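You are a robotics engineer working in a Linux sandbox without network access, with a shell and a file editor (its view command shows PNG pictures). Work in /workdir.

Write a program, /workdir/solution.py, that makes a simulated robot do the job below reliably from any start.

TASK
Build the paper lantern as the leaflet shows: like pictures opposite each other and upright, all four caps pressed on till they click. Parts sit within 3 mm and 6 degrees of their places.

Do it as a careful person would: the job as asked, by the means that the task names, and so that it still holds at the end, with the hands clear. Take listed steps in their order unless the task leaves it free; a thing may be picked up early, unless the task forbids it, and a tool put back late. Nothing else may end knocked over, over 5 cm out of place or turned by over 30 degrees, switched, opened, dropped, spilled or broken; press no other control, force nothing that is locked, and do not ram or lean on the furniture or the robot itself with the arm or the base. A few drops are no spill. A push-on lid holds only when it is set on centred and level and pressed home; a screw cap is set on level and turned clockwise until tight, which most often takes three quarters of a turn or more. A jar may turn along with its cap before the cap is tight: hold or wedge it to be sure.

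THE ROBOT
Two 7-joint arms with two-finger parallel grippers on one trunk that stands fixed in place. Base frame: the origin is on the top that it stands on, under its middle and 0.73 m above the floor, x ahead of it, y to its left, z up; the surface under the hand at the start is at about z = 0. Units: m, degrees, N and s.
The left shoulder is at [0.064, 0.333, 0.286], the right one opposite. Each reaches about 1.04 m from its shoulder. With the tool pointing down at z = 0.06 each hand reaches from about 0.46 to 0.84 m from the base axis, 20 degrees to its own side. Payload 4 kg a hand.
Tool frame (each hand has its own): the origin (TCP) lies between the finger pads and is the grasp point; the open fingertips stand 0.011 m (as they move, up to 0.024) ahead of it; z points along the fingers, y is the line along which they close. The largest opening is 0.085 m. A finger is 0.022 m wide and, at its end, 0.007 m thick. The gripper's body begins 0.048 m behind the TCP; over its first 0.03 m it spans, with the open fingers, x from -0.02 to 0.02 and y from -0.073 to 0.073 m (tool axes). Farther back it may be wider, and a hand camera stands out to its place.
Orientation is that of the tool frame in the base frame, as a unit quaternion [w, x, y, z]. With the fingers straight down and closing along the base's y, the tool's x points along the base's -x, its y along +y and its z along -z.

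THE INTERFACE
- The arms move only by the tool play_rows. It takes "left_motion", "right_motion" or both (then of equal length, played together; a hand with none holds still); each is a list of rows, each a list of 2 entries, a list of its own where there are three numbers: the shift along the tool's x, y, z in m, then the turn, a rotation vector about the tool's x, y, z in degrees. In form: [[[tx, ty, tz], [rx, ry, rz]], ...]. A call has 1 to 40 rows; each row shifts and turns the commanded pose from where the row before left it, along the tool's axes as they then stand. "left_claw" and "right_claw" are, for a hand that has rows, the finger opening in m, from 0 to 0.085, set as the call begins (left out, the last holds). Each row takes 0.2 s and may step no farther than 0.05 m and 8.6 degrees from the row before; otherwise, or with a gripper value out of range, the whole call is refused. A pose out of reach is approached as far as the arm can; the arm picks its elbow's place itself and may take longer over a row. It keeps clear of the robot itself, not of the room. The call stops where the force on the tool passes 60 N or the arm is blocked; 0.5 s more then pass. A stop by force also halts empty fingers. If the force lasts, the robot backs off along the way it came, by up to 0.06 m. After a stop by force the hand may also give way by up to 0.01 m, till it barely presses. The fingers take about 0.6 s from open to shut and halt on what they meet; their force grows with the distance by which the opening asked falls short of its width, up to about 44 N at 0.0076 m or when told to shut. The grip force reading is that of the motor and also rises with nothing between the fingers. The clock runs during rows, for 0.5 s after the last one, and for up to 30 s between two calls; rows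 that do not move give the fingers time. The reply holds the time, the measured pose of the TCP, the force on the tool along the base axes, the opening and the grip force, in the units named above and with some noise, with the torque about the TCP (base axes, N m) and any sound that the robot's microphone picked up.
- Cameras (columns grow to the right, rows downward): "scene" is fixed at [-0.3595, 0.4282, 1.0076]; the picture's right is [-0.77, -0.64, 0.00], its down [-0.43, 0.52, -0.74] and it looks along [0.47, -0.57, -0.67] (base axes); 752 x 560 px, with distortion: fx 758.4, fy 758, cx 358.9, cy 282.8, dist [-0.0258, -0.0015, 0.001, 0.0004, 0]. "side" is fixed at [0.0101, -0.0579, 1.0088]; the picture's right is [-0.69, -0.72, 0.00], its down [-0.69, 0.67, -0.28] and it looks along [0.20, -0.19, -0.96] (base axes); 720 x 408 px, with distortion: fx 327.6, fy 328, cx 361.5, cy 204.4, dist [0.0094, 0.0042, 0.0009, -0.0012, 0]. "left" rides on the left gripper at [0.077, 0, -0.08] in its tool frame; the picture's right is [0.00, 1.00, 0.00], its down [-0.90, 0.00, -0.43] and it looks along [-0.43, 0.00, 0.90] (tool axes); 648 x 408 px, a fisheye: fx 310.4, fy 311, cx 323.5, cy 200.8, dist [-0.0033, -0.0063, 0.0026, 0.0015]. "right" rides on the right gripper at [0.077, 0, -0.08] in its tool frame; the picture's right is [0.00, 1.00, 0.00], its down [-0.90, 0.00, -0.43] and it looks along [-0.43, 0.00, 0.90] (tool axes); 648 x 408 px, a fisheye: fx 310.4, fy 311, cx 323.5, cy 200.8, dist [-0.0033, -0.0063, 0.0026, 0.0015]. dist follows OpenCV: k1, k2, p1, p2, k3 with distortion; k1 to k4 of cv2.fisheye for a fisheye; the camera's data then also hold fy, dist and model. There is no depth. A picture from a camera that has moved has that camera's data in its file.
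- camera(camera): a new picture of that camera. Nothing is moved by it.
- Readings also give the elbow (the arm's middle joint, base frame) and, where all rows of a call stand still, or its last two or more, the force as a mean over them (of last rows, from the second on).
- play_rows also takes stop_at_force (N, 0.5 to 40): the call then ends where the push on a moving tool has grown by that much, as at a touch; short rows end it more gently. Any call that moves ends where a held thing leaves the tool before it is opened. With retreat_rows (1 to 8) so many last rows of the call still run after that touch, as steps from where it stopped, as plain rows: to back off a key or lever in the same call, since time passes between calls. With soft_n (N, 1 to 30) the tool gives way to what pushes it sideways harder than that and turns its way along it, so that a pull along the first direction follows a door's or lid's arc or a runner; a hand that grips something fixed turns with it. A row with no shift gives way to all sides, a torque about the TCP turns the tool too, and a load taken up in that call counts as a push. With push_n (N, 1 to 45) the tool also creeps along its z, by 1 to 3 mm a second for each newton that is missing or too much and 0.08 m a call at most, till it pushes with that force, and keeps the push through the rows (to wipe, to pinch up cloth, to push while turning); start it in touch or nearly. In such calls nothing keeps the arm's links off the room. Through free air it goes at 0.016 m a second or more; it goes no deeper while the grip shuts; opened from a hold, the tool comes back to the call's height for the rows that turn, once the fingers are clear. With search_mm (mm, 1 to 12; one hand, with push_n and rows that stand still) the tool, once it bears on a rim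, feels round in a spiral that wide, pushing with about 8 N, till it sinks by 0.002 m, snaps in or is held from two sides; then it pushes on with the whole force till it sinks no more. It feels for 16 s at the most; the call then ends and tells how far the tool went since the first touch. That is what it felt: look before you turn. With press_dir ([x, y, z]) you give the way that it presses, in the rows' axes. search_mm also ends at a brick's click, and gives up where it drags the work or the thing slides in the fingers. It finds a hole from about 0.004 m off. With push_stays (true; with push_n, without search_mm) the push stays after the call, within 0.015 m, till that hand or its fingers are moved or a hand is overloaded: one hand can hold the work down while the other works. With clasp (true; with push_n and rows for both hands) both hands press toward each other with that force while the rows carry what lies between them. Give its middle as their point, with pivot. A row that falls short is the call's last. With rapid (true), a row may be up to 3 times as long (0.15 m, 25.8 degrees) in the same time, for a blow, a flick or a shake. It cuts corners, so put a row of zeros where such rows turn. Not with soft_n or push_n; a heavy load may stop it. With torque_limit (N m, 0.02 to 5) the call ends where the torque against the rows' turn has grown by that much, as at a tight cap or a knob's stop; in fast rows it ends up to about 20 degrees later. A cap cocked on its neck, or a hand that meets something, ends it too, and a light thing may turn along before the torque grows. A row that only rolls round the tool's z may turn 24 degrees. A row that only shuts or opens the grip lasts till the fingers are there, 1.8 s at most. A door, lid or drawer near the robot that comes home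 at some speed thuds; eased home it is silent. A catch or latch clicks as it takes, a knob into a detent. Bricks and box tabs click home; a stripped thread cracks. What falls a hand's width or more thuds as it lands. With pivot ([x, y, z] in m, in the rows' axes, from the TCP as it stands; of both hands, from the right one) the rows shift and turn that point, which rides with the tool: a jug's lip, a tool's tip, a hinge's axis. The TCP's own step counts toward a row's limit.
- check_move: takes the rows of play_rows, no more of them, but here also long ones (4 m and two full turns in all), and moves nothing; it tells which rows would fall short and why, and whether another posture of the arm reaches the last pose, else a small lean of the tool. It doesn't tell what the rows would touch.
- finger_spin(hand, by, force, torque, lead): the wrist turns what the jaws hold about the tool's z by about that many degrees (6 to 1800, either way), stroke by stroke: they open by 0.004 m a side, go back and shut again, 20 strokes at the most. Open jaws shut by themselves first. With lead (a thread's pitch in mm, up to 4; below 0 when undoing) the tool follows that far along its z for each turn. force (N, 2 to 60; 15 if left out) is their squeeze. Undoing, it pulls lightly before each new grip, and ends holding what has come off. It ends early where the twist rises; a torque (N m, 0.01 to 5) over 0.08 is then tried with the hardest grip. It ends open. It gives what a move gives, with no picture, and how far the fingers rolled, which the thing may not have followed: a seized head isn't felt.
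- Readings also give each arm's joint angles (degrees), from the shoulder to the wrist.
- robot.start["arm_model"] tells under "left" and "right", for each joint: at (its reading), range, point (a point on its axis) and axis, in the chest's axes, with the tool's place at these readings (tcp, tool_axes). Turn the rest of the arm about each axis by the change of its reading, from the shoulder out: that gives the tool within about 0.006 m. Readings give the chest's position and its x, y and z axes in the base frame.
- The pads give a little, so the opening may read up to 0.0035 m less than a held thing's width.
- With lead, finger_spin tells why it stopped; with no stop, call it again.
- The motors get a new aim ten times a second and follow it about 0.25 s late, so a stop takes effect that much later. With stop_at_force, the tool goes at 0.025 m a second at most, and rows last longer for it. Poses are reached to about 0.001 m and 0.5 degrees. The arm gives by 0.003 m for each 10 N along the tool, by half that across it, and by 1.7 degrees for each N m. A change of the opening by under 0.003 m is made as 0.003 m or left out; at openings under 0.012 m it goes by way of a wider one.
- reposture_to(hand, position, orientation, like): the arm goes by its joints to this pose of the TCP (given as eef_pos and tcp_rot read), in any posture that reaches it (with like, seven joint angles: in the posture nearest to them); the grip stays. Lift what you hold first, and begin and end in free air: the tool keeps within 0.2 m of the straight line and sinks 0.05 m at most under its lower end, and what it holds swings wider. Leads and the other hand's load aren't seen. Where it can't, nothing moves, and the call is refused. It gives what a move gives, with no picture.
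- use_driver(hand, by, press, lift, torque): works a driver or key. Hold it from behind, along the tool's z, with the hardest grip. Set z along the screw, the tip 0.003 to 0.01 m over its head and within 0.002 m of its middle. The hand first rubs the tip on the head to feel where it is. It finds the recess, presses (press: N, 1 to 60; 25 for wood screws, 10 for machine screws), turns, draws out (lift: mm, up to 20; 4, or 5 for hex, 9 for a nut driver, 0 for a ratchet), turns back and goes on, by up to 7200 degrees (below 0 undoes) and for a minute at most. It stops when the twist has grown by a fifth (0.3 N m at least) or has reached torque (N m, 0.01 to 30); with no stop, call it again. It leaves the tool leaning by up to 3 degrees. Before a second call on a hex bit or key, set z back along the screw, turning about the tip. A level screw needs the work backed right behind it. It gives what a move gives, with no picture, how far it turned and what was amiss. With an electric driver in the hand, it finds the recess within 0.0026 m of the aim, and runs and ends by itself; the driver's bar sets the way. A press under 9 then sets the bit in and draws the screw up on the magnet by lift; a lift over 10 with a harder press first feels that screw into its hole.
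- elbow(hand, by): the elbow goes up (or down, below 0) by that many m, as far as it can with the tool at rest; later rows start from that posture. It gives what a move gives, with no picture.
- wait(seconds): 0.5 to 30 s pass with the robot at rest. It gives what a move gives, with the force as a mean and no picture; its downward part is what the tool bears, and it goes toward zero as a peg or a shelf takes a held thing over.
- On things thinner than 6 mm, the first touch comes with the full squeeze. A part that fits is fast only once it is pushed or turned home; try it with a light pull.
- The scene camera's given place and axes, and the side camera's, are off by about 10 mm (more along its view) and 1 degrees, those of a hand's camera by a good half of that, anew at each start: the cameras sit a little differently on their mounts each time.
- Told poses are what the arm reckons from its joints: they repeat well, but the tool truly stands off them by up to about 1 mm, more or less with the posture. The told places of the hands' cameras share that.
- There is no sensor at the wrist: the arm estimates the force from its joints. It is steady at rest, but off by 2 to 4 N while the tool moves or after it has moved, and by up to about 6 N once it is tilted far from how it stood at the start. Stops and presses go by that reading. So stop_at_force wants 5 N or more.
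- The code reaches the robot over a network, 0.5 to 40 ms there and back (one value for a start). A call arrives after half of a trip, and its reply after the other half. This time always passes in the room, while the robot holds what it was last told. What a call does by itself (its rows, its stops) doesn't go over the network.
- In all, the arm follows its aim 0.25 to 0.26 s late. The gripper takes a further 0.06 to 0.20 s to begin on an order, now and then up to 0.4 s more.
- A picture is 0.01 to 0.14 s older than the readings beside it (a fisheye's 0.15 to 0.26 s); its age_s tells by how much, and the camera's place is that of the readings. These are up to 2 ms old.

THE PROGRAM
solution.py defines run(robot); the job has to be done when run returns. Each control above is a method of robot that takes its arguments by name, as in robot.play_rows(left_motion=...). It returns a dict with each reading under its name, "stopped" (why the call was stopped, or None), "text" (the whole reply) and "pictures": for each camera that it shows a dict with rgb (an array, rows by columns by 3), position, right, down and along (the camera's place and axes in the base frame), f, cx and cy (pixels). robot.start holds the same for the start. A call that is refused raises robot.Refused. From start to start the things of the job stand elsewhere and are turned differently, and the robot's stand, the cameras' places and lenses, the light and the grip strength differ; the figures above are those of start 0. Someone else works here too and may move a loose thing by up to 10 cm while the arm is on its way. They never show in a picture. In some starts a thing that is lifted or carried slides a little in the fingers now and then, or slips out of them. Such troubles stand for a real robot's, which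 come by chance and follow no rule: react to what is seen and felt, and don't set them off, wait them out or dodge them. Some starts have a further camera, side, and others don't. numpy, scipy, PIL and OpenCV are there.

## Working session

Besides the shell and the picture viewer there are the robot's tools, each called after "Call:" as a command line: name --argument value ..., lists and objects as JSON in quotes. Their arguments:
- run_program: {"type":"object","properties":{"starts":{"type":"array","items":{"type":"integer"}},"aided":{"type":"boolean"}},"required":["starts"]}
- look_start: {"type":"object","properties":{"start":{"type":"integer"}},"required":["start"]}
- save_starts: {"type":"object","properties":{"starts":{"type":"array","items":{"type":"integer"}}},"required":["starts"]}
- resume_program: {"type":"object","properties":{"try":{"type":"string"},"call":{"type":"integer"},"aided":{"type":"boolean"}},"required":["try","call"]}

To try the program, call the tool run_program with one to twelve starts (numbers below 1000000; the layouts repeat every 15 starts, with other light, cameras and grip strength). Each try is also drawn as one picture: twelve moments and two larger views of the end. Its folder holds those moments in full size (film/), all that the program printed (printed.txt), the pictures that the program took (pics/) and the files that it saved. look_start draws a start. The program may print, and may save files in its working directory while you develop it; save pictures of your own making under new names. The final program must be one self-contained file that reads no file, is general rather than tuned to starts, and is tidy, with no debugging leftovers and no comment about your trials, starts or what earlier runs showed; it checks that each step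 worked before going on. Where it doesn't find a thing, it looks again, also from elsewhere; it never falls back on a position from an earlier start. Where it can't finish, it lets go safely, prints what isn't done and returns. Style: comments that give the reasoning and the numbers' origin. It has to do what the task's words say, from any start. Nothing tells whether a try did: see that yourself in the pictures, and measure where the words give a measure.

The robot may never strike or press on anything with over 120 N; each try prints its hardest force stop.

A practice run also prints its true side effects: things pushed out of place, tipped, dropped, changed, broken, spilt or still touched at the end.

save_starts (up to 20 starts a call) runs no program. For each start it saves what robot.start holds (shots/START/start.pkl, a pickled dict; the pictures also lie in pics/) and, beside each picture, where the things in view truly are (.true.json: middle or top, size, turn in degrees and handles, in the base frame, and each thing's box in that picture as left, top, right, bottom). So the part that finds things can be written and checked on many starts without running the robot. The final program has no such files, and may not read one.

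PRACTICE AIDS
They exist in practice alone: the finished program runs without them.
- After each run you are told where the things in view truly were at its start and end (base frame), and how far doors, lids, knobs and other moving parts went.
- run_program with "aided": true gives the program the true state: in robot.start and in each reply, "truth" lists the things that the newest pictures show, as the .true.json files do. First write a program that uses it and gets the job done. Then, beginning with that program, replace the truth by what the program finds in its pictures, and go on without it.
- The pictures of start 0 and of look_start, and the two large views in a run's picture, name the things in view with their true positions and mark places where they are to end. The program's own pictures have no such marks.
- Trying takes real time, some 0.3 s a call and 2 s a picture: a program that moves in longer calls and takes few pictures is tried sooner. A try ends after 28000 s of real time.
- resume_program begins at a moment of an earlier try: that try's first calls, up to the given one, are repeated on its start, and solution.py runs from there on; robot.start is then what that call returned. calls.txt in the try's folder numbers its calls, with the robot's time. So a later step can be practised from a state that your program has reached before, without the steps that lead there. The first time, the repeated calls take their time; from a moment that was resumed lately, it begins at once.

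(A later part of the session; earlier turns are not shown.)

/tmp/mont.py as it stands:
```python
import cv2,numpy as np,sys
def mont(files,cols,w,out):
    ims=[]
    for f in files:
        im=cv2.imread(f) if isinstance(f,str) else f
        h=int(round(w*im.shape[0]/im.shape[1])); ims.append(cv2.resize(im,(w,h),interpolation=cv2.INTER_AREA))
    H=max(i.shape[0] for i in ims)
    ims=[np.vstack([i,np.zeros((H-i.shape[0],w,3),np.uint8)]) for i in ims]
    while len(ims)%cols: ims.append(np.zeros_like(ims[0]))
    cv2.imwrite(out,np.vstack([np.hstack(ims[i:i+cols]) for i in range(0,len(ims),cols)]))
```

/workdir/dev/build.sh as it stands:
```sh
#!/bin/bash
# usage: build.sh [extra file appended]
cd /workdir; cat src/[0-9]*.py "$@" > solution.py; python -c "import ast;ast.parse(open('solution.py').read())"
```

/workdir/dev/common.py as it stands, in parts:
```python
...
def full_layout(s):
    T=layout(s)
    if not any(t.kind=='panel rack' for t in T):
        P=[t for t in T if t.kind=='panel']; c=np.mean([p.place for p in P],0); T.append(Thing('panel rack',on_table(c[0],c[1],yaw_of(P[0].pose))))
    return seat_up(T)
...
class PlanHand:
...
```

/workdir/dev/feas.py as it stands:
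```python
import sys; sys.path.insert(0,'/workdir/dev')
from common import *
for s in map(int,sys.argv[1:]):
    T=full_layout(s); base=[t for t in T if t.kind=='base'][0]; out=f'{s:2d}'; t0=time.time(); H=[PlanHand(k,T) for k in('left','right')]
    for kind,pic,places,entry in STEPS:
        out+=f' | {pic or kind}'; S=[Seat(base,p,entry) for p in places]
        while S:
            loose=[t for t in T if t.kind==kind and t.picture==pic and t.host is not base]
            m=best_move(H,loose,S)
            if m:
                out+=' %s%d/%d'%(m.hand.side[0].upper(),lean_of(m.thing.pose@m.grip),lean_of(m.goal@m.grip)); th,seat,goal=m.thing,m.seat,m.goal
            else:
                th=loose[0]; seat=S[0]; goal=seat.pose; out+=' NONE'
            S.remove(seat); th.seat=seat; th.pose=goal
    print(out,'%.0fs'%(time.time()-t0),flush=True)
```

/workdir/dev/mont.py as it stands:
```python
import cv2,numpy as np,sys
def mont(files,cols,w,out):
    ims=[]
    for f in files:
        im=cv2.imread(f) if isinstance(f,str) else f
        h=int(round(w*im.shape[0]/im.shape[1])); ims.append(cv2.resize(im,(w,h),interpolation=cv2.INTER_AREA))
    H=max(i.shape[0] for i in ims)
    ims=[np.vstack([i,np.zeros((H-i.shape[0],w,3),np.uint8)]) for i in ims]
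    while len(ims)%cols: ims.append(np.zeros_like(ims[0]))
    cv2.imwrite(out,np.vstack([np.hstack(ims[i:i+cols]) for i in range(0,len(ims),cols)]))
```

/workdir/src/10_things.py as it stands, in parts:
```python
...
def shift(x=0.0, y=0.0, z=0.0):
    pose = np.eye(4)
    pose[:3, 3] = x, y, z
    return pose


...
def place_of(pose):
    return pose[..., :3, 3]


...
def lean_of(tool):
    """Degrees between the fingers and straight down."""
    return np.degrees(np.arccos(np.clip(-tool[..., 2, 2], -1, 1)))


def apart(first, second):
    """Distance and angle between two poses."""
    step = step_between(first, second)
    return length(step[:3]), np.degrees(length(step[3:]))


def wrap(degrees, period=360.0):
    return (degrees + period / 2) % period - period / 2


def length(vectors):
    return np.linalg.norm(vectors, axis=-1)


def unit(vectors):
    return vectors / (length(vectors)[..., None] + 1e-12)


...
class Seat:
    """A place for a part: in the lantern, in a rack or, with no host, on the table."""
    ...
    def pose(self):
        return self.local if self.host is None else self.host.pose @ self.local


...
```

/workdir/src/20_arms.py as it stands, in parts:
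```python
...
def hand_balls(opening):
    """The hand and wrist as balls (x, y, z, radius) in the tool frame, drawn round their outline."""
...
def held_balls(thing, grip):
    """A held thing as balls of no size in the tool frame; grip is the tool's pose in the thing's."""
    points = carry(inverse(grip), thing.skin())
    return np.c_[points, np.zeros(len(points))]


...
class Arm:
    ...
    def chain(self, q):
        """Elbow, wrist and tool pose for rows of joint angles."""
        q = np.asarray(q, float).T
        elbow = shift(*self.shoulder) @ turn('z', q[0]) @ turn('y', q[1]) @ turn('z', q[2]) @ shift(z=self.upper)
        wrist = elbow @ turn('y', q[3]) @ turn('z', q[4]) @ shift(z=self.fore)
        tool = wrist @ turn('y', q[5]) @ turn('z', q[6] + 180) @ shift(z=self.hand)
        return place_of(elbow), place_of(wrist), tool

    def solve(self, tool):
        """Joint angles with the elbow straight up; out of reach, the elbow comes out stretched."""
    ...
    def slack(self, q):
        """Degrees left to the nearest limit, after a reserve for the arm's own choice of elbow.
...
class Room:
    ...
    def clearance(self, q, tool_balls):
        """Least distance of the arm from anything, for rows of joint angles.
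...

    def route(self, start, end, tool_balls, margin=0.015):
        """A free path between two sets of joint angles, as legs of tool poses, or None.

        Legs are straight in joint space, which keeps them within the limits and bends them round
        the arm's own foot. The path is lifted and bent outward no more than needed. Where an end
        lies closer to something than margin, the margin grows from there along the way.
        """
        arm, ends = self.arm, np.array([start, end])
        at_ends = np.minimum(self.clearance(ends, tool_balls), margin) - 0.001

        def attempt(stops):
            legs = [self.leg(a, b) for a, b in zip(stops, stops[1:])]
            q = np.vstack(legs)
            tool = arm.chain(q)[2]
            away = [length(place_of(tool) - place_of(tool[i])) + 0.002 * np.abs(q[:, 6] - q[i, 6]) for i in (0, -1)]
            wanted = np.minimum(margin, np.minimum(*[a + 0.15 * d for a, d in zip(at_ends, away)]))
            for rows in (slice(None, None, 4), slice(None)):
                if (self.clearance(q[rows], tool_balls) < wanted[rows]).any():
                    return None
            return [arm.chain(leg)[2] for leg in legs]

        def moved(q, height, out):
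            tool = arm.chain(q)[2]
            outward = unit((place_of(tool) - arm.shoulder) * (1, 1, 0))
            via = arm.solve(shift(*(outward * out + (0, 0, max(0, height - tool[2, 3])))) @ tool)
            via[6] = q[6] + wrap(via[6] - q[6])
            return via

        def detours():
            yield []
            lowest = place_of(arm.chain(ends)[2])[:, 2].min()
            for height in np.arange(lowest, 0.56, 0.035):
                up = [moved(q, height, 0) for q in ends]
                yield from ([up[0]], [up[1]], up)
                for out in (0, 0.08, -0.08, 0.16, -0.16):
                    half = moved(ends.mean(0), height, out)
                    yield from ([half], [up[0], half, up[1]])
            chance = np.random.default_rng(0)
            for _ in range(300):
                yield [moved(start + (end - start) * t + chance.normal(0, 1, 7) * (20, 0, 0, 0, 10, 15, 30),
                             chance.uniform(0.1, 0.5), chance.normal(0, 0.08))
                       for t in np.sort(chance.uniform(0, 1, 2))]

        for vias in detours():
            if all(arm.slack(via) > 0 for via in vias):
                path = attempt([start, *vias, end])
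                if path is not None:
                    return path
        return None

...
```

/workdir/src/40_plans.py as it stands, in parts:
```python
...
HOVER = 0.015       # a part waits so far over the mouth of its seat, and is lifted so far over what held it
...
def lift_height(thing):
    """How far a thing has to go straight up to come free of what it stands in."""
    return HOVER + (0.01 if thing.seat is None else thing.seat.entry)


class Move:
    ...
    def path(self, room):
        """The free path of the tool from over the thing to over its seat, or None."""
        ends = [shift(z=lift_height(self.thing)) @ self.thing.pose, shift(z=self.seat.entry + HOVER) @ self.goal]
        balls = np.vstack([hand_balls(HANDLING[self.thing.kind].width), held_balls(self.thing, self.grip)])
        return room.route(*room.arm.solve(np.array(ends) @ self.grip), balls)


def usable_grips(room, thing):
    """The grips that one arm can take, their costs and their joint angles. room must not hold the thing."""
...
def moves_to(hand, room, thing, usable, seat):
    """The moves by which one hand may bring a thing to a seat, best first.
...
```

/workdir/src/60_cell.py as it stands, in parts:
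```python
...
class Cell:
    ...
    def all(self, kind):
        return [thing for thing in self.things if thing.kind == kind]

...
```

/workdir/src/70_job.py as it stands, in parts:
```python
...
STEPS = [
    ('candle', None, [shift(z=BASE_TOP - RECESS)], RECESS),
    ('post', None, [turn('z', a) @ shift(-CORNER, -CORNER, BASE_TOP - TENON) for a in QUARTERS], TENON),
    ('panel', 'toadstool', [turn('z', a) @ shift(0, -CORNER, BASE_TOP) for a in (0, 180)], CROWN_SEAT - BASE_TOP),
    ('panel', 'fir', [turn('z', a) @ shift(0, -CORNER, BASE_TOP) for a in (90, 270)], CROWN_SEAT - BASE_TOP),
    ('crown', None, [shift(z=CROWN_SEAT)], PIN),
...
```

View /tmp/v.png

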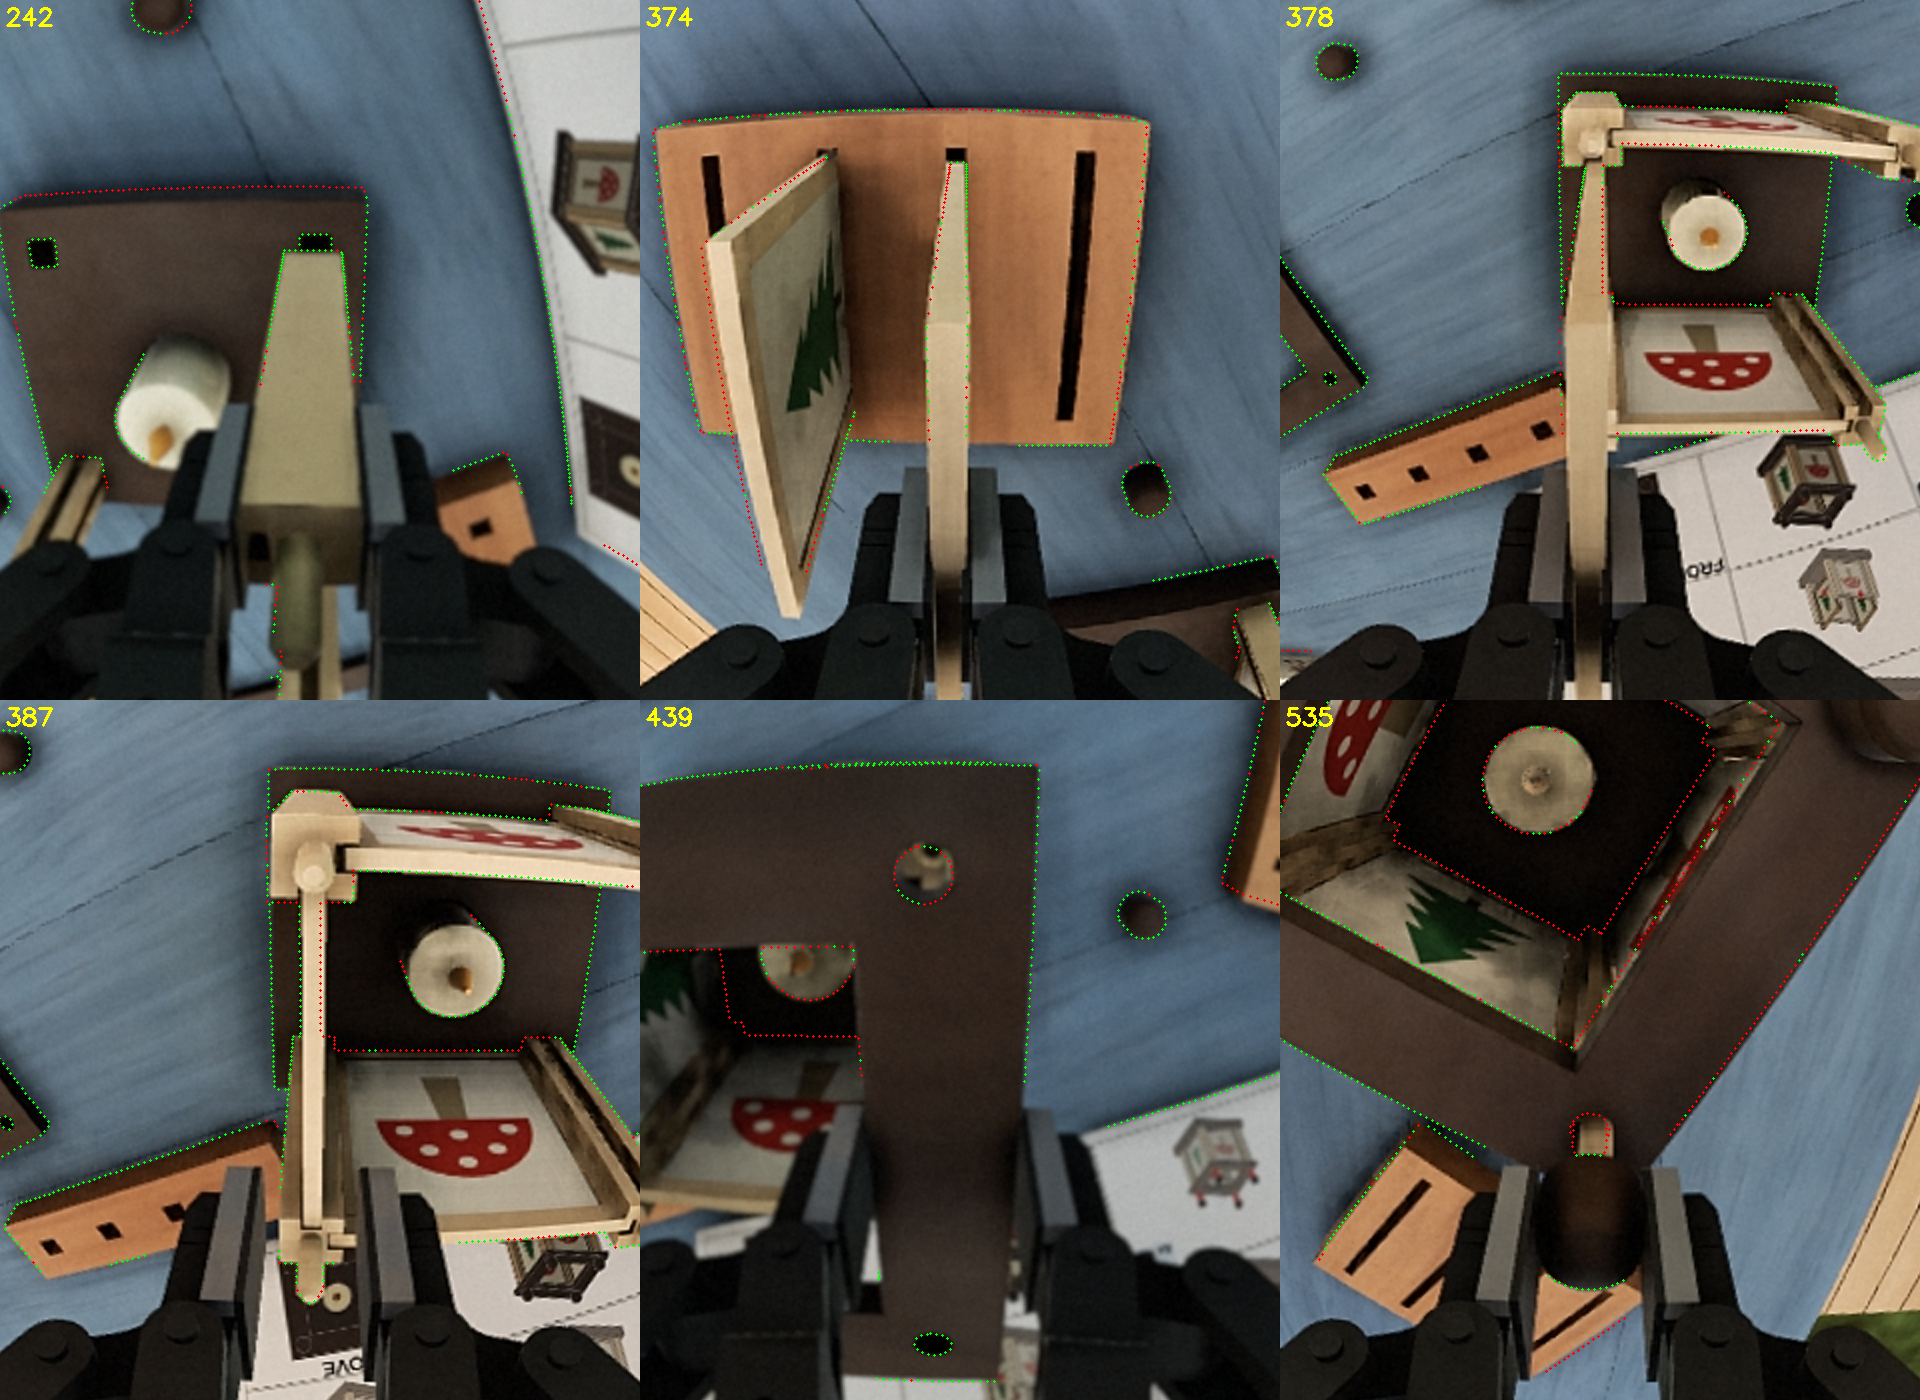

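```bash
cd /workdir && cat > /tmp/r0.py <<'E'
import sys; sys.path.insert(0,'/workdir/dev')
from common import *
s=int(sys.argv[1])
T=full_layout(s); base=[t for t in T if t.kind=='base'][0]; H=[PlanHand(k,T) for k in('left','right')]
for kind,pic,places,entry in STEPS[:-1]:
    for th,p in zip([t for t in T if t.kind==kind and t.picture==pic],places): th.seat=Seat(base,p,entry); th.pose=th.seat.pose
kind,pic,places,entry=STEPS[-1]
for th in [t for t in T if t.kind=='cap']:
    for h in H:
        room=h.room([th]); U=usable_grips(room,th)
        print(th.place,h.side,len(U[0]),sorted(set(lean_of(th.pose@U[0]).round())))
        if not len(U[0]): continue
        for p in places:
            M=list(itertools.islice(moves_to(h,room,th,U,Seat(base,p,entry)),2))
            for m in M[:1]:
                t0=time.time(); ok=m.path(room) is not None
                ends=np.array([shift(z=lift_height(th))@th.pose,shift(z=entry+HOVER)@m.goal])@m.grip; q=h.arm.solve(ends)
                balls=np.vstack([hand_balls(0.022),held_balls(th,m.grip)])
                print('   ',round(m.cost),ok,'%.1fs'%(time.time()-t0),q.round().tolist(),(room.clearance(q,balls)*1e3).round(1),(room.clearance(np.linspace(*q,12),balls)*1e3).round())
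E
OPENBLAS_NUM_THREADS=1 python /tmp/r0.py 0 | cut -c1-250
```

```text
[ 0.059 -0.069  0.   ] left 4 [np.float64(15.0), np.float64(30.0)]
    31 True 0.3s [[-89.0, 42.0, 0.0, 98.0, -2.0, 54.0, -4.0], [-73.0, 42.0, 0.0, 61.0, -2.0, 92.0, -7.0]] [ 5.7 16.6] [ 6. 23. 34. 19.  7.  1. -3. -3. -7. -6. -1. 17.]
    32 True 0.6s [[-80.0, 39.0, 0.0, 107.0, -18.0, 44.0, -42.0], [-65.0, 47.0, 0.0, 52.0, -15.0, 81.0, -87.0]] [ 7.3 16.6] [  7.  -4. -26. -31. -15.   3.  -1.  -2.   5.  -1.   1.  17.]
    32 False 1.7s [[-80.0, 39.0, 0.0, 107.0, -18.0, 44.0, -42.0], [-55.0, 49.0, 0.0, 48.0, -15.0, 86.0, -77.0]] [ 7.3 16.6] [  7.  -7. -25. -17. -21. -20. -16. -11.  -0.  -7.   8.  17.]
    31 True 0.4s [[-84.0, 41.0, 0.0, 101.0, -10.0, 51.0, -23.0], [-58.0, 41.0, 0.0, 64.0, -6.0, 89.0, -21.0]] [11.3 16.6] [ 11.  10.  -9. -27. -13.  -2. -16. -13. -12.  -6.   2.  17.]
[ 0.059 -0.069  0.   ] right 0 []
[ 0.028 -0.255  0.   ] left 0 []
[ 0.028 -0.255  0.   ] right 2 [np.float64(45.0)]
    99 False 1.1s [[135.0, 45.0, 0.0, 134.0, -7.0, 46.0, -0.0], [68.0, 28.0, 0.0, 105.0, -11.0, 91.0, -11.0]] [13.5 16.6] [ 13.  -2. -31. -64. -92. -62. -31.  -2.  19.   1.   3.  17.]
    100 False 1.2s [[135.0, 45.0, 0.0, 134.0, -7.0, 46.0, -0.0], [38.0, 26.0, 0.0, 109.0, -11.0, 89.0, -11.0]] [13.5 16.6] [ 13. -12. -52. -92. -44.  10. -13. -14. -10. -10.   6.  17.]
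    100 False 1.1s [[135.0, 45.0, 0.0, 134.0, -7.0, 46.0, -0.0], [35.0, 38.0, 0.0, 87.0, -13.0, 99.0, -16.0]] [13.5 16.6] [ 13. -18. -65. -82. -46.   5.  19.   6. -15.  -6.   2.  17.]
    100 False 1.1s [[135.0, 45.0, 0.0, 134.0, -7.0, 46.0, -0.0], [59.0, 38.0, 0.0, 86.0, -17.0, 98.0, -21.0]] [13.5 16.6] [ 13.  -9. -45. -84. -79. -55.  -3.  50.  38.  17.   1.  17.]
[ 0.17  -0.352  0.   ] left 0 []
[ 0.17  -0.352  0.   ] right 5 [np.float64(30.0), np.float64(45.0)]
    76 True 1.1s [[-9.0, 34.0, 0.0, 139.0, -1.0, 37.0, -0.0], [53.0, 18.0, 0.0, 110.0, -1.0, 82.0, -1.0]] [12.8 16.6] [ 13.  -5. -22. -19. -27. -28. -19. -15.  -9.  -9.  -1.  17.]
    75 True 1.0s [[-9.0, 34.0, 0.0, 139.0, -1.0, 37.0, -0.0], [22.0, 15.0, 0.0, 114.0, -1.0, 81.0, -2.0]] [12.8 16.6] [ 13.   3.  -6. -14. -20. -19. -14. -13. -12. -10.  -1.  17.]
    75 True 0.9s [[-9.0, 34.0, 0.0, 139.0, -1.0, 37.0, -0.0], [22.0, 29.0, 0.0, 92.0, -1.0, 89.0, -2.0]] [12.8 16.6] [ 13.   3.   4.   1.  -8. -14. -16. -11.  -4.  -9.   0.  17.]
    76 True 1.2s [[-9.0, 34.0, 0.0, 139.0, -1.0, 37.0, -0.0], [46.0, 30.0, 0.0, 90.0, -4.0, 90.0, -7.0]] [12.8 16.6] [ 13.  -3.  -9. -11. -18. -29. -14. -18. -12. -10.   3.  17.]
[ 0.141 -0.434  0.   ] left 0 []
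[ 0.141 -0.434  0.   ] right 9 [np.float64(30.0), np.float64(45.0)]
    72 True 0.3s [[-50.0, 35.0, 0.0, 135.0, -1.0, 40.0, -0.0], [53.0, 18.0, 0.0, 110.0, -1.0, 82.0, -1.0]] [25.  16.6] [ 25.  35.  47.  60.  39.  11. -13. -15. -12.  -5.   7.  17.]
    71 True 0.3s [[-50.0, 35.0, 0.0, 135.0, -1.0, 40.0, -0.0], [22.0, 15.0, 0.0, 114.0, -1.0, 81.0, -2.0]] [25.  16.6] [25. 36. 49. 62. 76. 52. 36. 23. 16.  3.  0. 17.]
    71 True 0.4s [[-50.0, 35.0, 0.0, 135.0, -1.0, 40.0, -0.0], [22.0, 29.0, 0.0, 92.0, -1.0, 89.0, -2.0]] [25.  16.6] [25. 32. 42. 53. 58. 59. 50. 44. 35. 22.  5. 17.]
    72 True 0.4s [[-50.0, 35.0, 0.0, 135.0, -1.0, 40.0, -0.0], [46.0, 30.0, 0.0, 90.0, -4.0, 90.0, -7.0]] [25.  16.6] [ 25.  32.  41.  51.  51.  49.  22.  -5. -13.  -9.   4.  17.]
```

```bash
cd /workdir && python - <<'E'
s=open('src/20_arms.py').read()
a=s.index('    def route(self')
s=s[:a]+'''    def route(self, start, end, tool_balls, margin=0.015):
        """A free path between two sets of joint angles, as legs of tool poses, or None.

        Legs are straight in joint space, which keeps them within the limits and bends them round
        the arm's own foot. Where an end lies closer to something than margin, the margin grows
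        from there along the way.
        """
        arm, ends = self.arm, np.array([start, end])
        at_ends = np.minimum(self.clearance(ends, tool_balls), margin) - 0.001
        end_places = place_of(arm.chain(ends)[2])

        def free(q):
            away = length(place_of(arm.chain(q)[2])[:, None] - end_places) + 0.002 * np.abs(q[:, 6:] - ends[:, 6])
            return self.clearance(q, tool_balls) > np.minimum(margin, (at_ends + 0.15 * away).min(1))

        for stops in itertools.chain(self.detours(start, end), self.rambles(start, end, free)):
            legs = [self.leg(a, b) for a, b in zip(stops, stops[1:])]
            q = np.vstack(legs)
            if free(q[::4]).all() and free(q).all():
                return [arm.chain(leg)[2] for leg in legs]
        return None

    def detours(self, start, end):
        """Plain paths as lists of stops: straight first, then lifted and bent outward more and more."""
        arm = self.arm

        def moved(q, height, out=0):
            tool = arm.chain(q)[2]
            outward = unit((place_of(tool) - arm.shoulder) * (1, 1, 0))
            via = arm.solve(shift(*(outward * out + (0, 0, max(0, height - tool[2, 3])))) @ tool)
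            via[6] = q[6] + wrap(via[6] - q[6])
            return via

        yield start, end
        for height in np.arange(min(arm.chain(q)[2][2, 3] for q in (start, end)), 0.56, 0.035):
            first, last = moved(start, height), moved(end, height)
            choices = [[first], [last], [first, last]]
            for out in (0, 0.08, -0.08, 0.16, -0.16):
                half = moved((start + end) / 2, height, out)
                choices += [[half], [first, half, last]]
            yield from ([start, *vias, end] for vias in choices if all(arm.slack(via) > 0 for via in vias))

    def rambles(self, start, end, free):
        """A path for tight places: trees grow from both ends toward chance postures until they meet."""
        chance, weights = np.random.default_rng(0), np.array([1, 1, 0, 1, 0.5, 0.5, 0.2])
        trees = [[[start]], [[end]]]            # each branch lists its stops from the root on

        def grow(tree, aim):
            branch = min(tree, key=lambda stops: length((stops[-1] - aim) * weights))
            leg = self.leg(branch[-1], aim)
            reached = np.argmin(np.r_[free(leg[1:]), False])
            tree += [branch + [leg[n]] for n in {reached // 2, reached} if n]
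            return branch + [leg[reached]], reached == len(leg) - 1

        for count in range(400):
            aim = start + (end - start) * chance.uniform() + chance.normal(0, 1, 7) * (20, 25, 0, 20, 15, 30, 25)
            if self.arm.slack(aim) > 0 and lean_of(self.arm.chain(aim)[2]) < 75:
                one = grow(trees[count % 2], aim)[0]
                other, met = grow(trees[1 - count % 2], one[-1])
                if met:
                    stops, short = (one + other[::-1] if count % 2 == 0 else other + one[::-1]), [0]
                    while short[-1] < len(stops) - 1:
                        short.append(next((n for n in range(len(stops) - 1, short[-1], -1)
                                           if free(self.leg(stops[short[-1]], stops[n])).all()), short[-1] + 1))
                    yield [stops[n] for n in short]

    def leg(self, start, end):
        """Joint angles from start to end, about 15 mm or 5 degrees of the tool apart."""
        tool = self.arm.chain(np.linspace(start, end, 5))[2]
        count = max(length(np.diff(place_of(tool), axis=0)).sum() / 0.015, np.abs(end - start).max() / 5)
        return np.linspace(start, end, int(count) + 2)


'''
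open('src/20_arms.py','w').write(s)
E
dev/build.sh; OPENBLAS_NUM_THREADS=1 python /tmp/r0.py 0 | cut -c1-130; export OPENBLAS_NUM_THREADS=1;  (python dev/feas.py 0 4 > /tmp/f1 & python dev/feas.py 8 10 12 > /tmp/f2; wait; cat /tmp/f1 /tmp/f2)
```

```text
[ 0.059 -0.069  0.   ] left 4 [np.float64(15.0), np.float64(30.0)]
    31 True 0.3s [[-89.0, 42.0, 0.0, 98.0, -2.0, 54.0, -4.0], [-73.0, 42.0, 0.0, 61.0, -2.0, 92.0, -7.0]] [ 5.7 16.6] [ 6. 23. 34.
    32 True 2.2s [[-80.0, 39.0, 0.0, 107.0, -18.0, 44.0, -42.0], [-65.0, 47.0, 0.0, 52.0, -15.0, 81.0, -87.0]] [ 7.3 16.6] [  7.  
    32 True 1.1s [[-80.0, 39.0, 0.0, 107.0, -18.0, 44.0, -42.0], [-55.0, 49.0, 0.0, 48.0, -15.0, 86.0, -77.0]] [ 7.3 16.6] [  7.  
    31 True 0.4s [[-84.0, 41.0, 0.0, 101.0, -10.0, 51.0, -23.0], [-58.0, 41.0, 0.0, 64.0, -6.0, 89.0, -21.0]] [11.3 16.6] [ 11.  1
[ 0.059 -0.069  0.   ] right 0 []
[ 0.028 -0.255  0.   ] left 0 []
[ 0.028 -0.255  0.   ] right 2 [np.float64(45.0)]
    99 False 2.5s [[135.0, 45.0, 0.0, 134.0, -7.0, 46.0, -0.0], [68.0, 28.0, 0.0, 105.0, -11.0, 91.0, -11.0]] [13.5 16.6] [ 13.  -
    100 False 2.6s [[135.0, 45.0, 0.0, 134.0, -7.0, 46.0, -0.0], [38.0, 26.0, 0.0, 109.0, -11.0, 89.0, -11.0]] [13.5 16.6] [ 13. -
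    100 False 2.9s [[135.0, 45.0, 0.0, 134.0, -7.0, 46.0, -0.0], [35.0, 38.0, 0.0, 87.0, -13.0, 99.0, -16.0]] [13.5 16.6] [ 13. -1
    100 False 2.7s [[135.0, 45.0, 0.0, 134.0, -7.0, 46.0, -0.0], [59.0, 38.0, 0.0, 86.0, -17.0, 98.0, -21.0]] [13.5 16.6] [ 13.  -
[ 0.17  -0.352  0.   ] left 0 []
[ 0.17  -0.352  0.   ] right 5 [np.float64(30.0), np.float64(45.0)]
    76 True 1.2s [[-9.0, 34.0, 0.0, 139.0, -1.0, 37.0, -0.0], [53.0, 18.0, 0.0, 110.0, -1.0, 82.0, -1.0]] [12.8 16.6] [ 13.  -5. -
    75 True 1.1s [[-9.0, 34.0, 0.0, 139.0, -1.0, 37.0, -0.0], [22.0, 15.0, 0.0, 114.0, -1.0, 81.0, -2.0]] [12.8 16.6] [ 13.   3.  
    75 True 0.9s [[-9.0, 34.0, 0.0, 139.0, -1.0, 37.0, -0.0], [22.0, 29.0, 0.0, 92.0, -1.0, 89.0, -2.0]] [12.8 16.6] [ 13.   3.   
    76 True 1.3s [[-9.0, 34.0, 0.0, 139.0, -1.0, 37.0, -0.0], [46.0, 30.0, 0.0, 90.0, -4.0, 90.0, -7.0]] [12.8 16.6] [ 13.  -3.  -
[ 0.141 -0.434  0.   ] left 0 []
[ 0.141 -0.434  0.   ] right 9 [np.float64(30.0), np.float64(45.0)]
    72 True 0.3s [[-50.0, 35.0, 0.0, 135.0, -1.0, 40.0, -0.0], [53.0, 18.0, 0.0, 110.0, -1.0, 82.0, -1.0]] [25.  16.6] [ 25.  35. 
    71 True 0.3s [[-50.0, 35.0, 0.0, 135.0, -1.0, 40.0, -0.0], [22.0, 15.0, 0.0, 114.0, -1.0, 81.0, -2.0]] [25.  16.6] [25. 36. 49
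    71 True 0.3s [[-50.0, 35.0, 0.0, 135.0, -1.0, 40.0, -0.0], [22.0, 29.0, 0.0, 92.0, -1.0, 89.0, -2.0]] [25.  16.6] [25. 32. 42.
    72 True 0.3s [[-50.0, 35.0, 0.0, 135.0, -1.0, 40.0, -0.0], [46.0, 30.0, 0.0, 90.0, -4.0, 90.0, -7.0]] [25.  16.6] [ 25.  32.  
 0 | candle L0/0 | post R0/0 R0/0 R0/0 R0/0 | toadstool L0/0 L0/0 | fir L0/0 L0/0 | crown R14/14 | cap R45/45 R29/29 R29/29 L14/14 12s
 4 | candle L14/14 | post R45/45 R14/14 R14/14 R0/0 | toadstool L0/0 L0/0 | fir L14/14 L0/0 | crown R14/14 | cap R45/45 R29/29 L14/14 L0/0 8s
 8 | candle L0/0 | post R29/29 R14/14 R0/0 R0/0 | toadstool L0/0 L0/0 | fir L14/14 L0/0 | crown R0/0 | cap R29/29 L29/29 R0/0 L0/0 9s
10 | candle L0/0 | post R0/0 R0/0 R0/0 R0/0 | toadstool L0/0 R0/0 | fir R0/0 L0/0 | crown R14/14 | cap R45/45 R29/29 L0/0 L0/0 10s
12 | candle R14/14 | post R0/0 R0/0 R0/0 R0/0 | toadstool L0/0 R0/0 | fir R0/0 R0/0 | crown R0/0 | cap L14/14 L14/14 R0/0 L0/0 7s
```

```bash
cd /workdir && cat > /tmp/r1.py <<'E'
import sys; sys.path.insert(0,'/workdir/dev')
from common import *
T=full_layout(0); base=[t for t in T if t.kind=='base'][0]; H=[PlanHand(k,T) for k in('left','right')]
for kind,pic,places,entry in STEPS[:-1]:
    for th,p in zip([t for t in T if t.kind==kind and t.picture==pic],places): th.seat=Seat(base,p,entry); th.pose=th.seat.pose
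kind,pic,places,entry=STEPS[-1]
th=[t for t in T if t.kind=='cap'][1]; h=H[1]
room=h.room([th]); U=usable_grips(room,th)
for p in places:
  for m in itertools.islice(moves_to(h,room,th,U,Seat(base,p,entry)),2):
    ends=np.array([shift(z=lift_height(th))@th.pose,shift(z=entry+HOVER)@m.goal])@m.grip; q=h.arm.solve(ends)
    balls=np.vstack([hand_balls(0.022),held_balls(th,m.grip)])
    out=[]
    for mg in (0.015,0.008,0.004):
        t0=time.time(); r=room.route(*q,balls,mg); out.append((r and [h.arm.solve(l[-1]).round().tolist() for l in r[:-1]],round(time.time()-t0,1)))
    print(q[0].round(),out)
E
OPENBLAS_NUM_THREADS=1 python /tmp/r1.py | cut -c1-400
```

```text
[135.  45.   0. 134.  -7.  46.  -0.] [(None, 2.3), (None, 2.4), (None, 2.3)]
[135.  45.   0. 134.  -7.  46.  -0.] [([[138.0, -3.0, -0.0, 132.0, 4.0, 73.0, 5.0], [110.0, -2.0, -0.0, 129.0, -4.0, 67.0, -6.0], [91.0, 11.0, 0.0, 118.0, -11.0, 99.0, -5.0]], 1.9), (None, 2.6), (None, 2.5)]
[135.  45.   0. 134.  -7.  46.  -0.] [(None, 2.6), (None, 2.6), (None, 2.5)]
[135.  45.   0. 134.  -7.  46.  -0.] [([[132.0, -3.0, -0.0, 132.0, -2.0, 76.0, -14.0], [116.0, -21.0, -0.0, 131.0, 1.0, 74.0, 9.0]], 1.4), ([[126.0, -4.0, -0.0, 133.0, 4.0, 72.0, 4.0]], 1.6), ([[126.0, -4.0, -0.0, 133.0, 4.0, 72.0, 4.0]], 1.6)]
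[135.  45.   0. 134.  -7.  46.  -0.] [(None, 2.8), (None, 2.7), (None, 2.8)]
[135.  45.   0. 134.  -7.  46.  -0.] [(None, 2.8), (None, 2.8), (None, 2.8)]
[135.  45.   0. 134.  -7.  46.  -0.] [(None, 2.6), (None, 2.6), (None, 2.7)]
[135.  45.   0. 134.  -7.  46.  -0.] [(None, 2.8), (None, 2.7), (None, 2.6)]
```

```bash
cd /workdir && python - <<'E'
s=open('src/20_arms.py').read()
old=s[s.index("            aim = start + (end - start) * chance.uniform()"):s.index("                one = grow(")]
new='''            aim = start + (end - start) * chance.uniform() + chance.normal(0, 1, 7) * (20, 0, 0, 0, 10, 0, 25)
            aim[1], aim[3] = chance.uniform(-25, 55), 144 - abs(chance.normal(0, 40))
            aim[5] = 180 - aim[1] - aim[3] + chance.normal(10, 25)      # fingers roughly down
            if self.arm.slack(aim) > 0:
'''
open('src/20_arms.py','w').write(s.replace(old,new))
E
dev/build.sh; OPENBLAS_NUM_THREADS=1 python /tmp/r1.py | cut -c1-200
```

```text
[135.  45.   0. 134.  -7.  46.  -0.] [([[148.0, 6.0, 0.0, 114.0, 2.0, 94.0, -16.0], [124.0, -5.0, -0.0, 122.0, -7.0, 93.0, -10.0], [75.0, 10.0, 0.0, 132.0, -15.0, 71.0, 3.0], [83.0, 14.0, 0.0, 130.0, 
[135.  45.   0. 134.  -7.  46.  -0.] [([[132.0, -17.0, -0.0, 131.0, -7.0, 78.0, -1.0]], 0.9), ([[146.0, 5.0, 0.0, 114.0, 4.0, 97.0, -16.0], [109.0, -19.0, -0.0, 132.0, -24.0, 78.0, -21.0]], 0.5), ([[1
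[135.  45.   0. 134.  -7.  46.  -0.] [([[144.0, 8.0, 0.0, 115.0, 2.0, 90.0, -15.0], [103.0, -19.0, -0.0, 132.0, -28.0, 78.0, -25.0]], 0.6), ([[144.0, 5.0, 0.0, 114.0, 2.0, 97.0, -17.0], [103.0, -19.0,
[135.  45.   0. 134.  -7.  46.  -0.] [([[130.0, -11.0, -0.0, 130.0, -6.0, 81.0, -10.0]], 1.0), ([[142.0, 5.0, 0.0, 114.0, 4.0, 97.0, -16.0], [96.0, -19.0, -0.0, 132.0, -24.0, 78.0, -21.0]], 0.6), ([[1
[135.  45.   0. 134.  -7.  46.  -0.] [([[143.0, 8.0, 0.0, 115.0, 2.0, 90.0, -15.0], [102.0, -19.0, -0.0, 132.0, -29.0, 78.0, -27.0]], 0.6), ([[144.0, 5.0, 0.0, 114.0, 2.0, 97.0, -18.0], [102.0, -19.0,
[135.  45.   0. 134.  -7.  46.  -0.] [([[145.0, 6.0, 0.0, 114.0, 0.0, 94.0, -18.0], [107.0, -19.0, -0.0, 132.0, -33.0, 78.0, -31.0]], 0.7), ([[146.0, 5.0, 0.0, 114.0, 0.0, 97.0, -19.0], [107.0, -19.0,
[135.  45.   0. 134.  -7.  46.  -0.] [([[147.0, 6.0, 0.0, 114.0, 1.0, 94.0, -17.0], [111.0, -19.0, -0.0, 132.0, -30.0, 78.0, -29.0]], 0.6), ([[147.0, 5.0, 0.0, 114.0, 2.0, 97.0, -18.0], [111.0, -19.0,
[135.  45.   0. 134.  -7.  46.  -0.] [([[148.0, 6.0, 0.0, 114.0, -0.0, 94.0, -19.0], [115.0, -10.0, -0.0, 126.0, -20.0, 94.0, -18.0]], 0.8), ([[149.0, 5.0, 0.0, 114.0, -0.0, 97.0, -20.0], [116.0, -19.
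```

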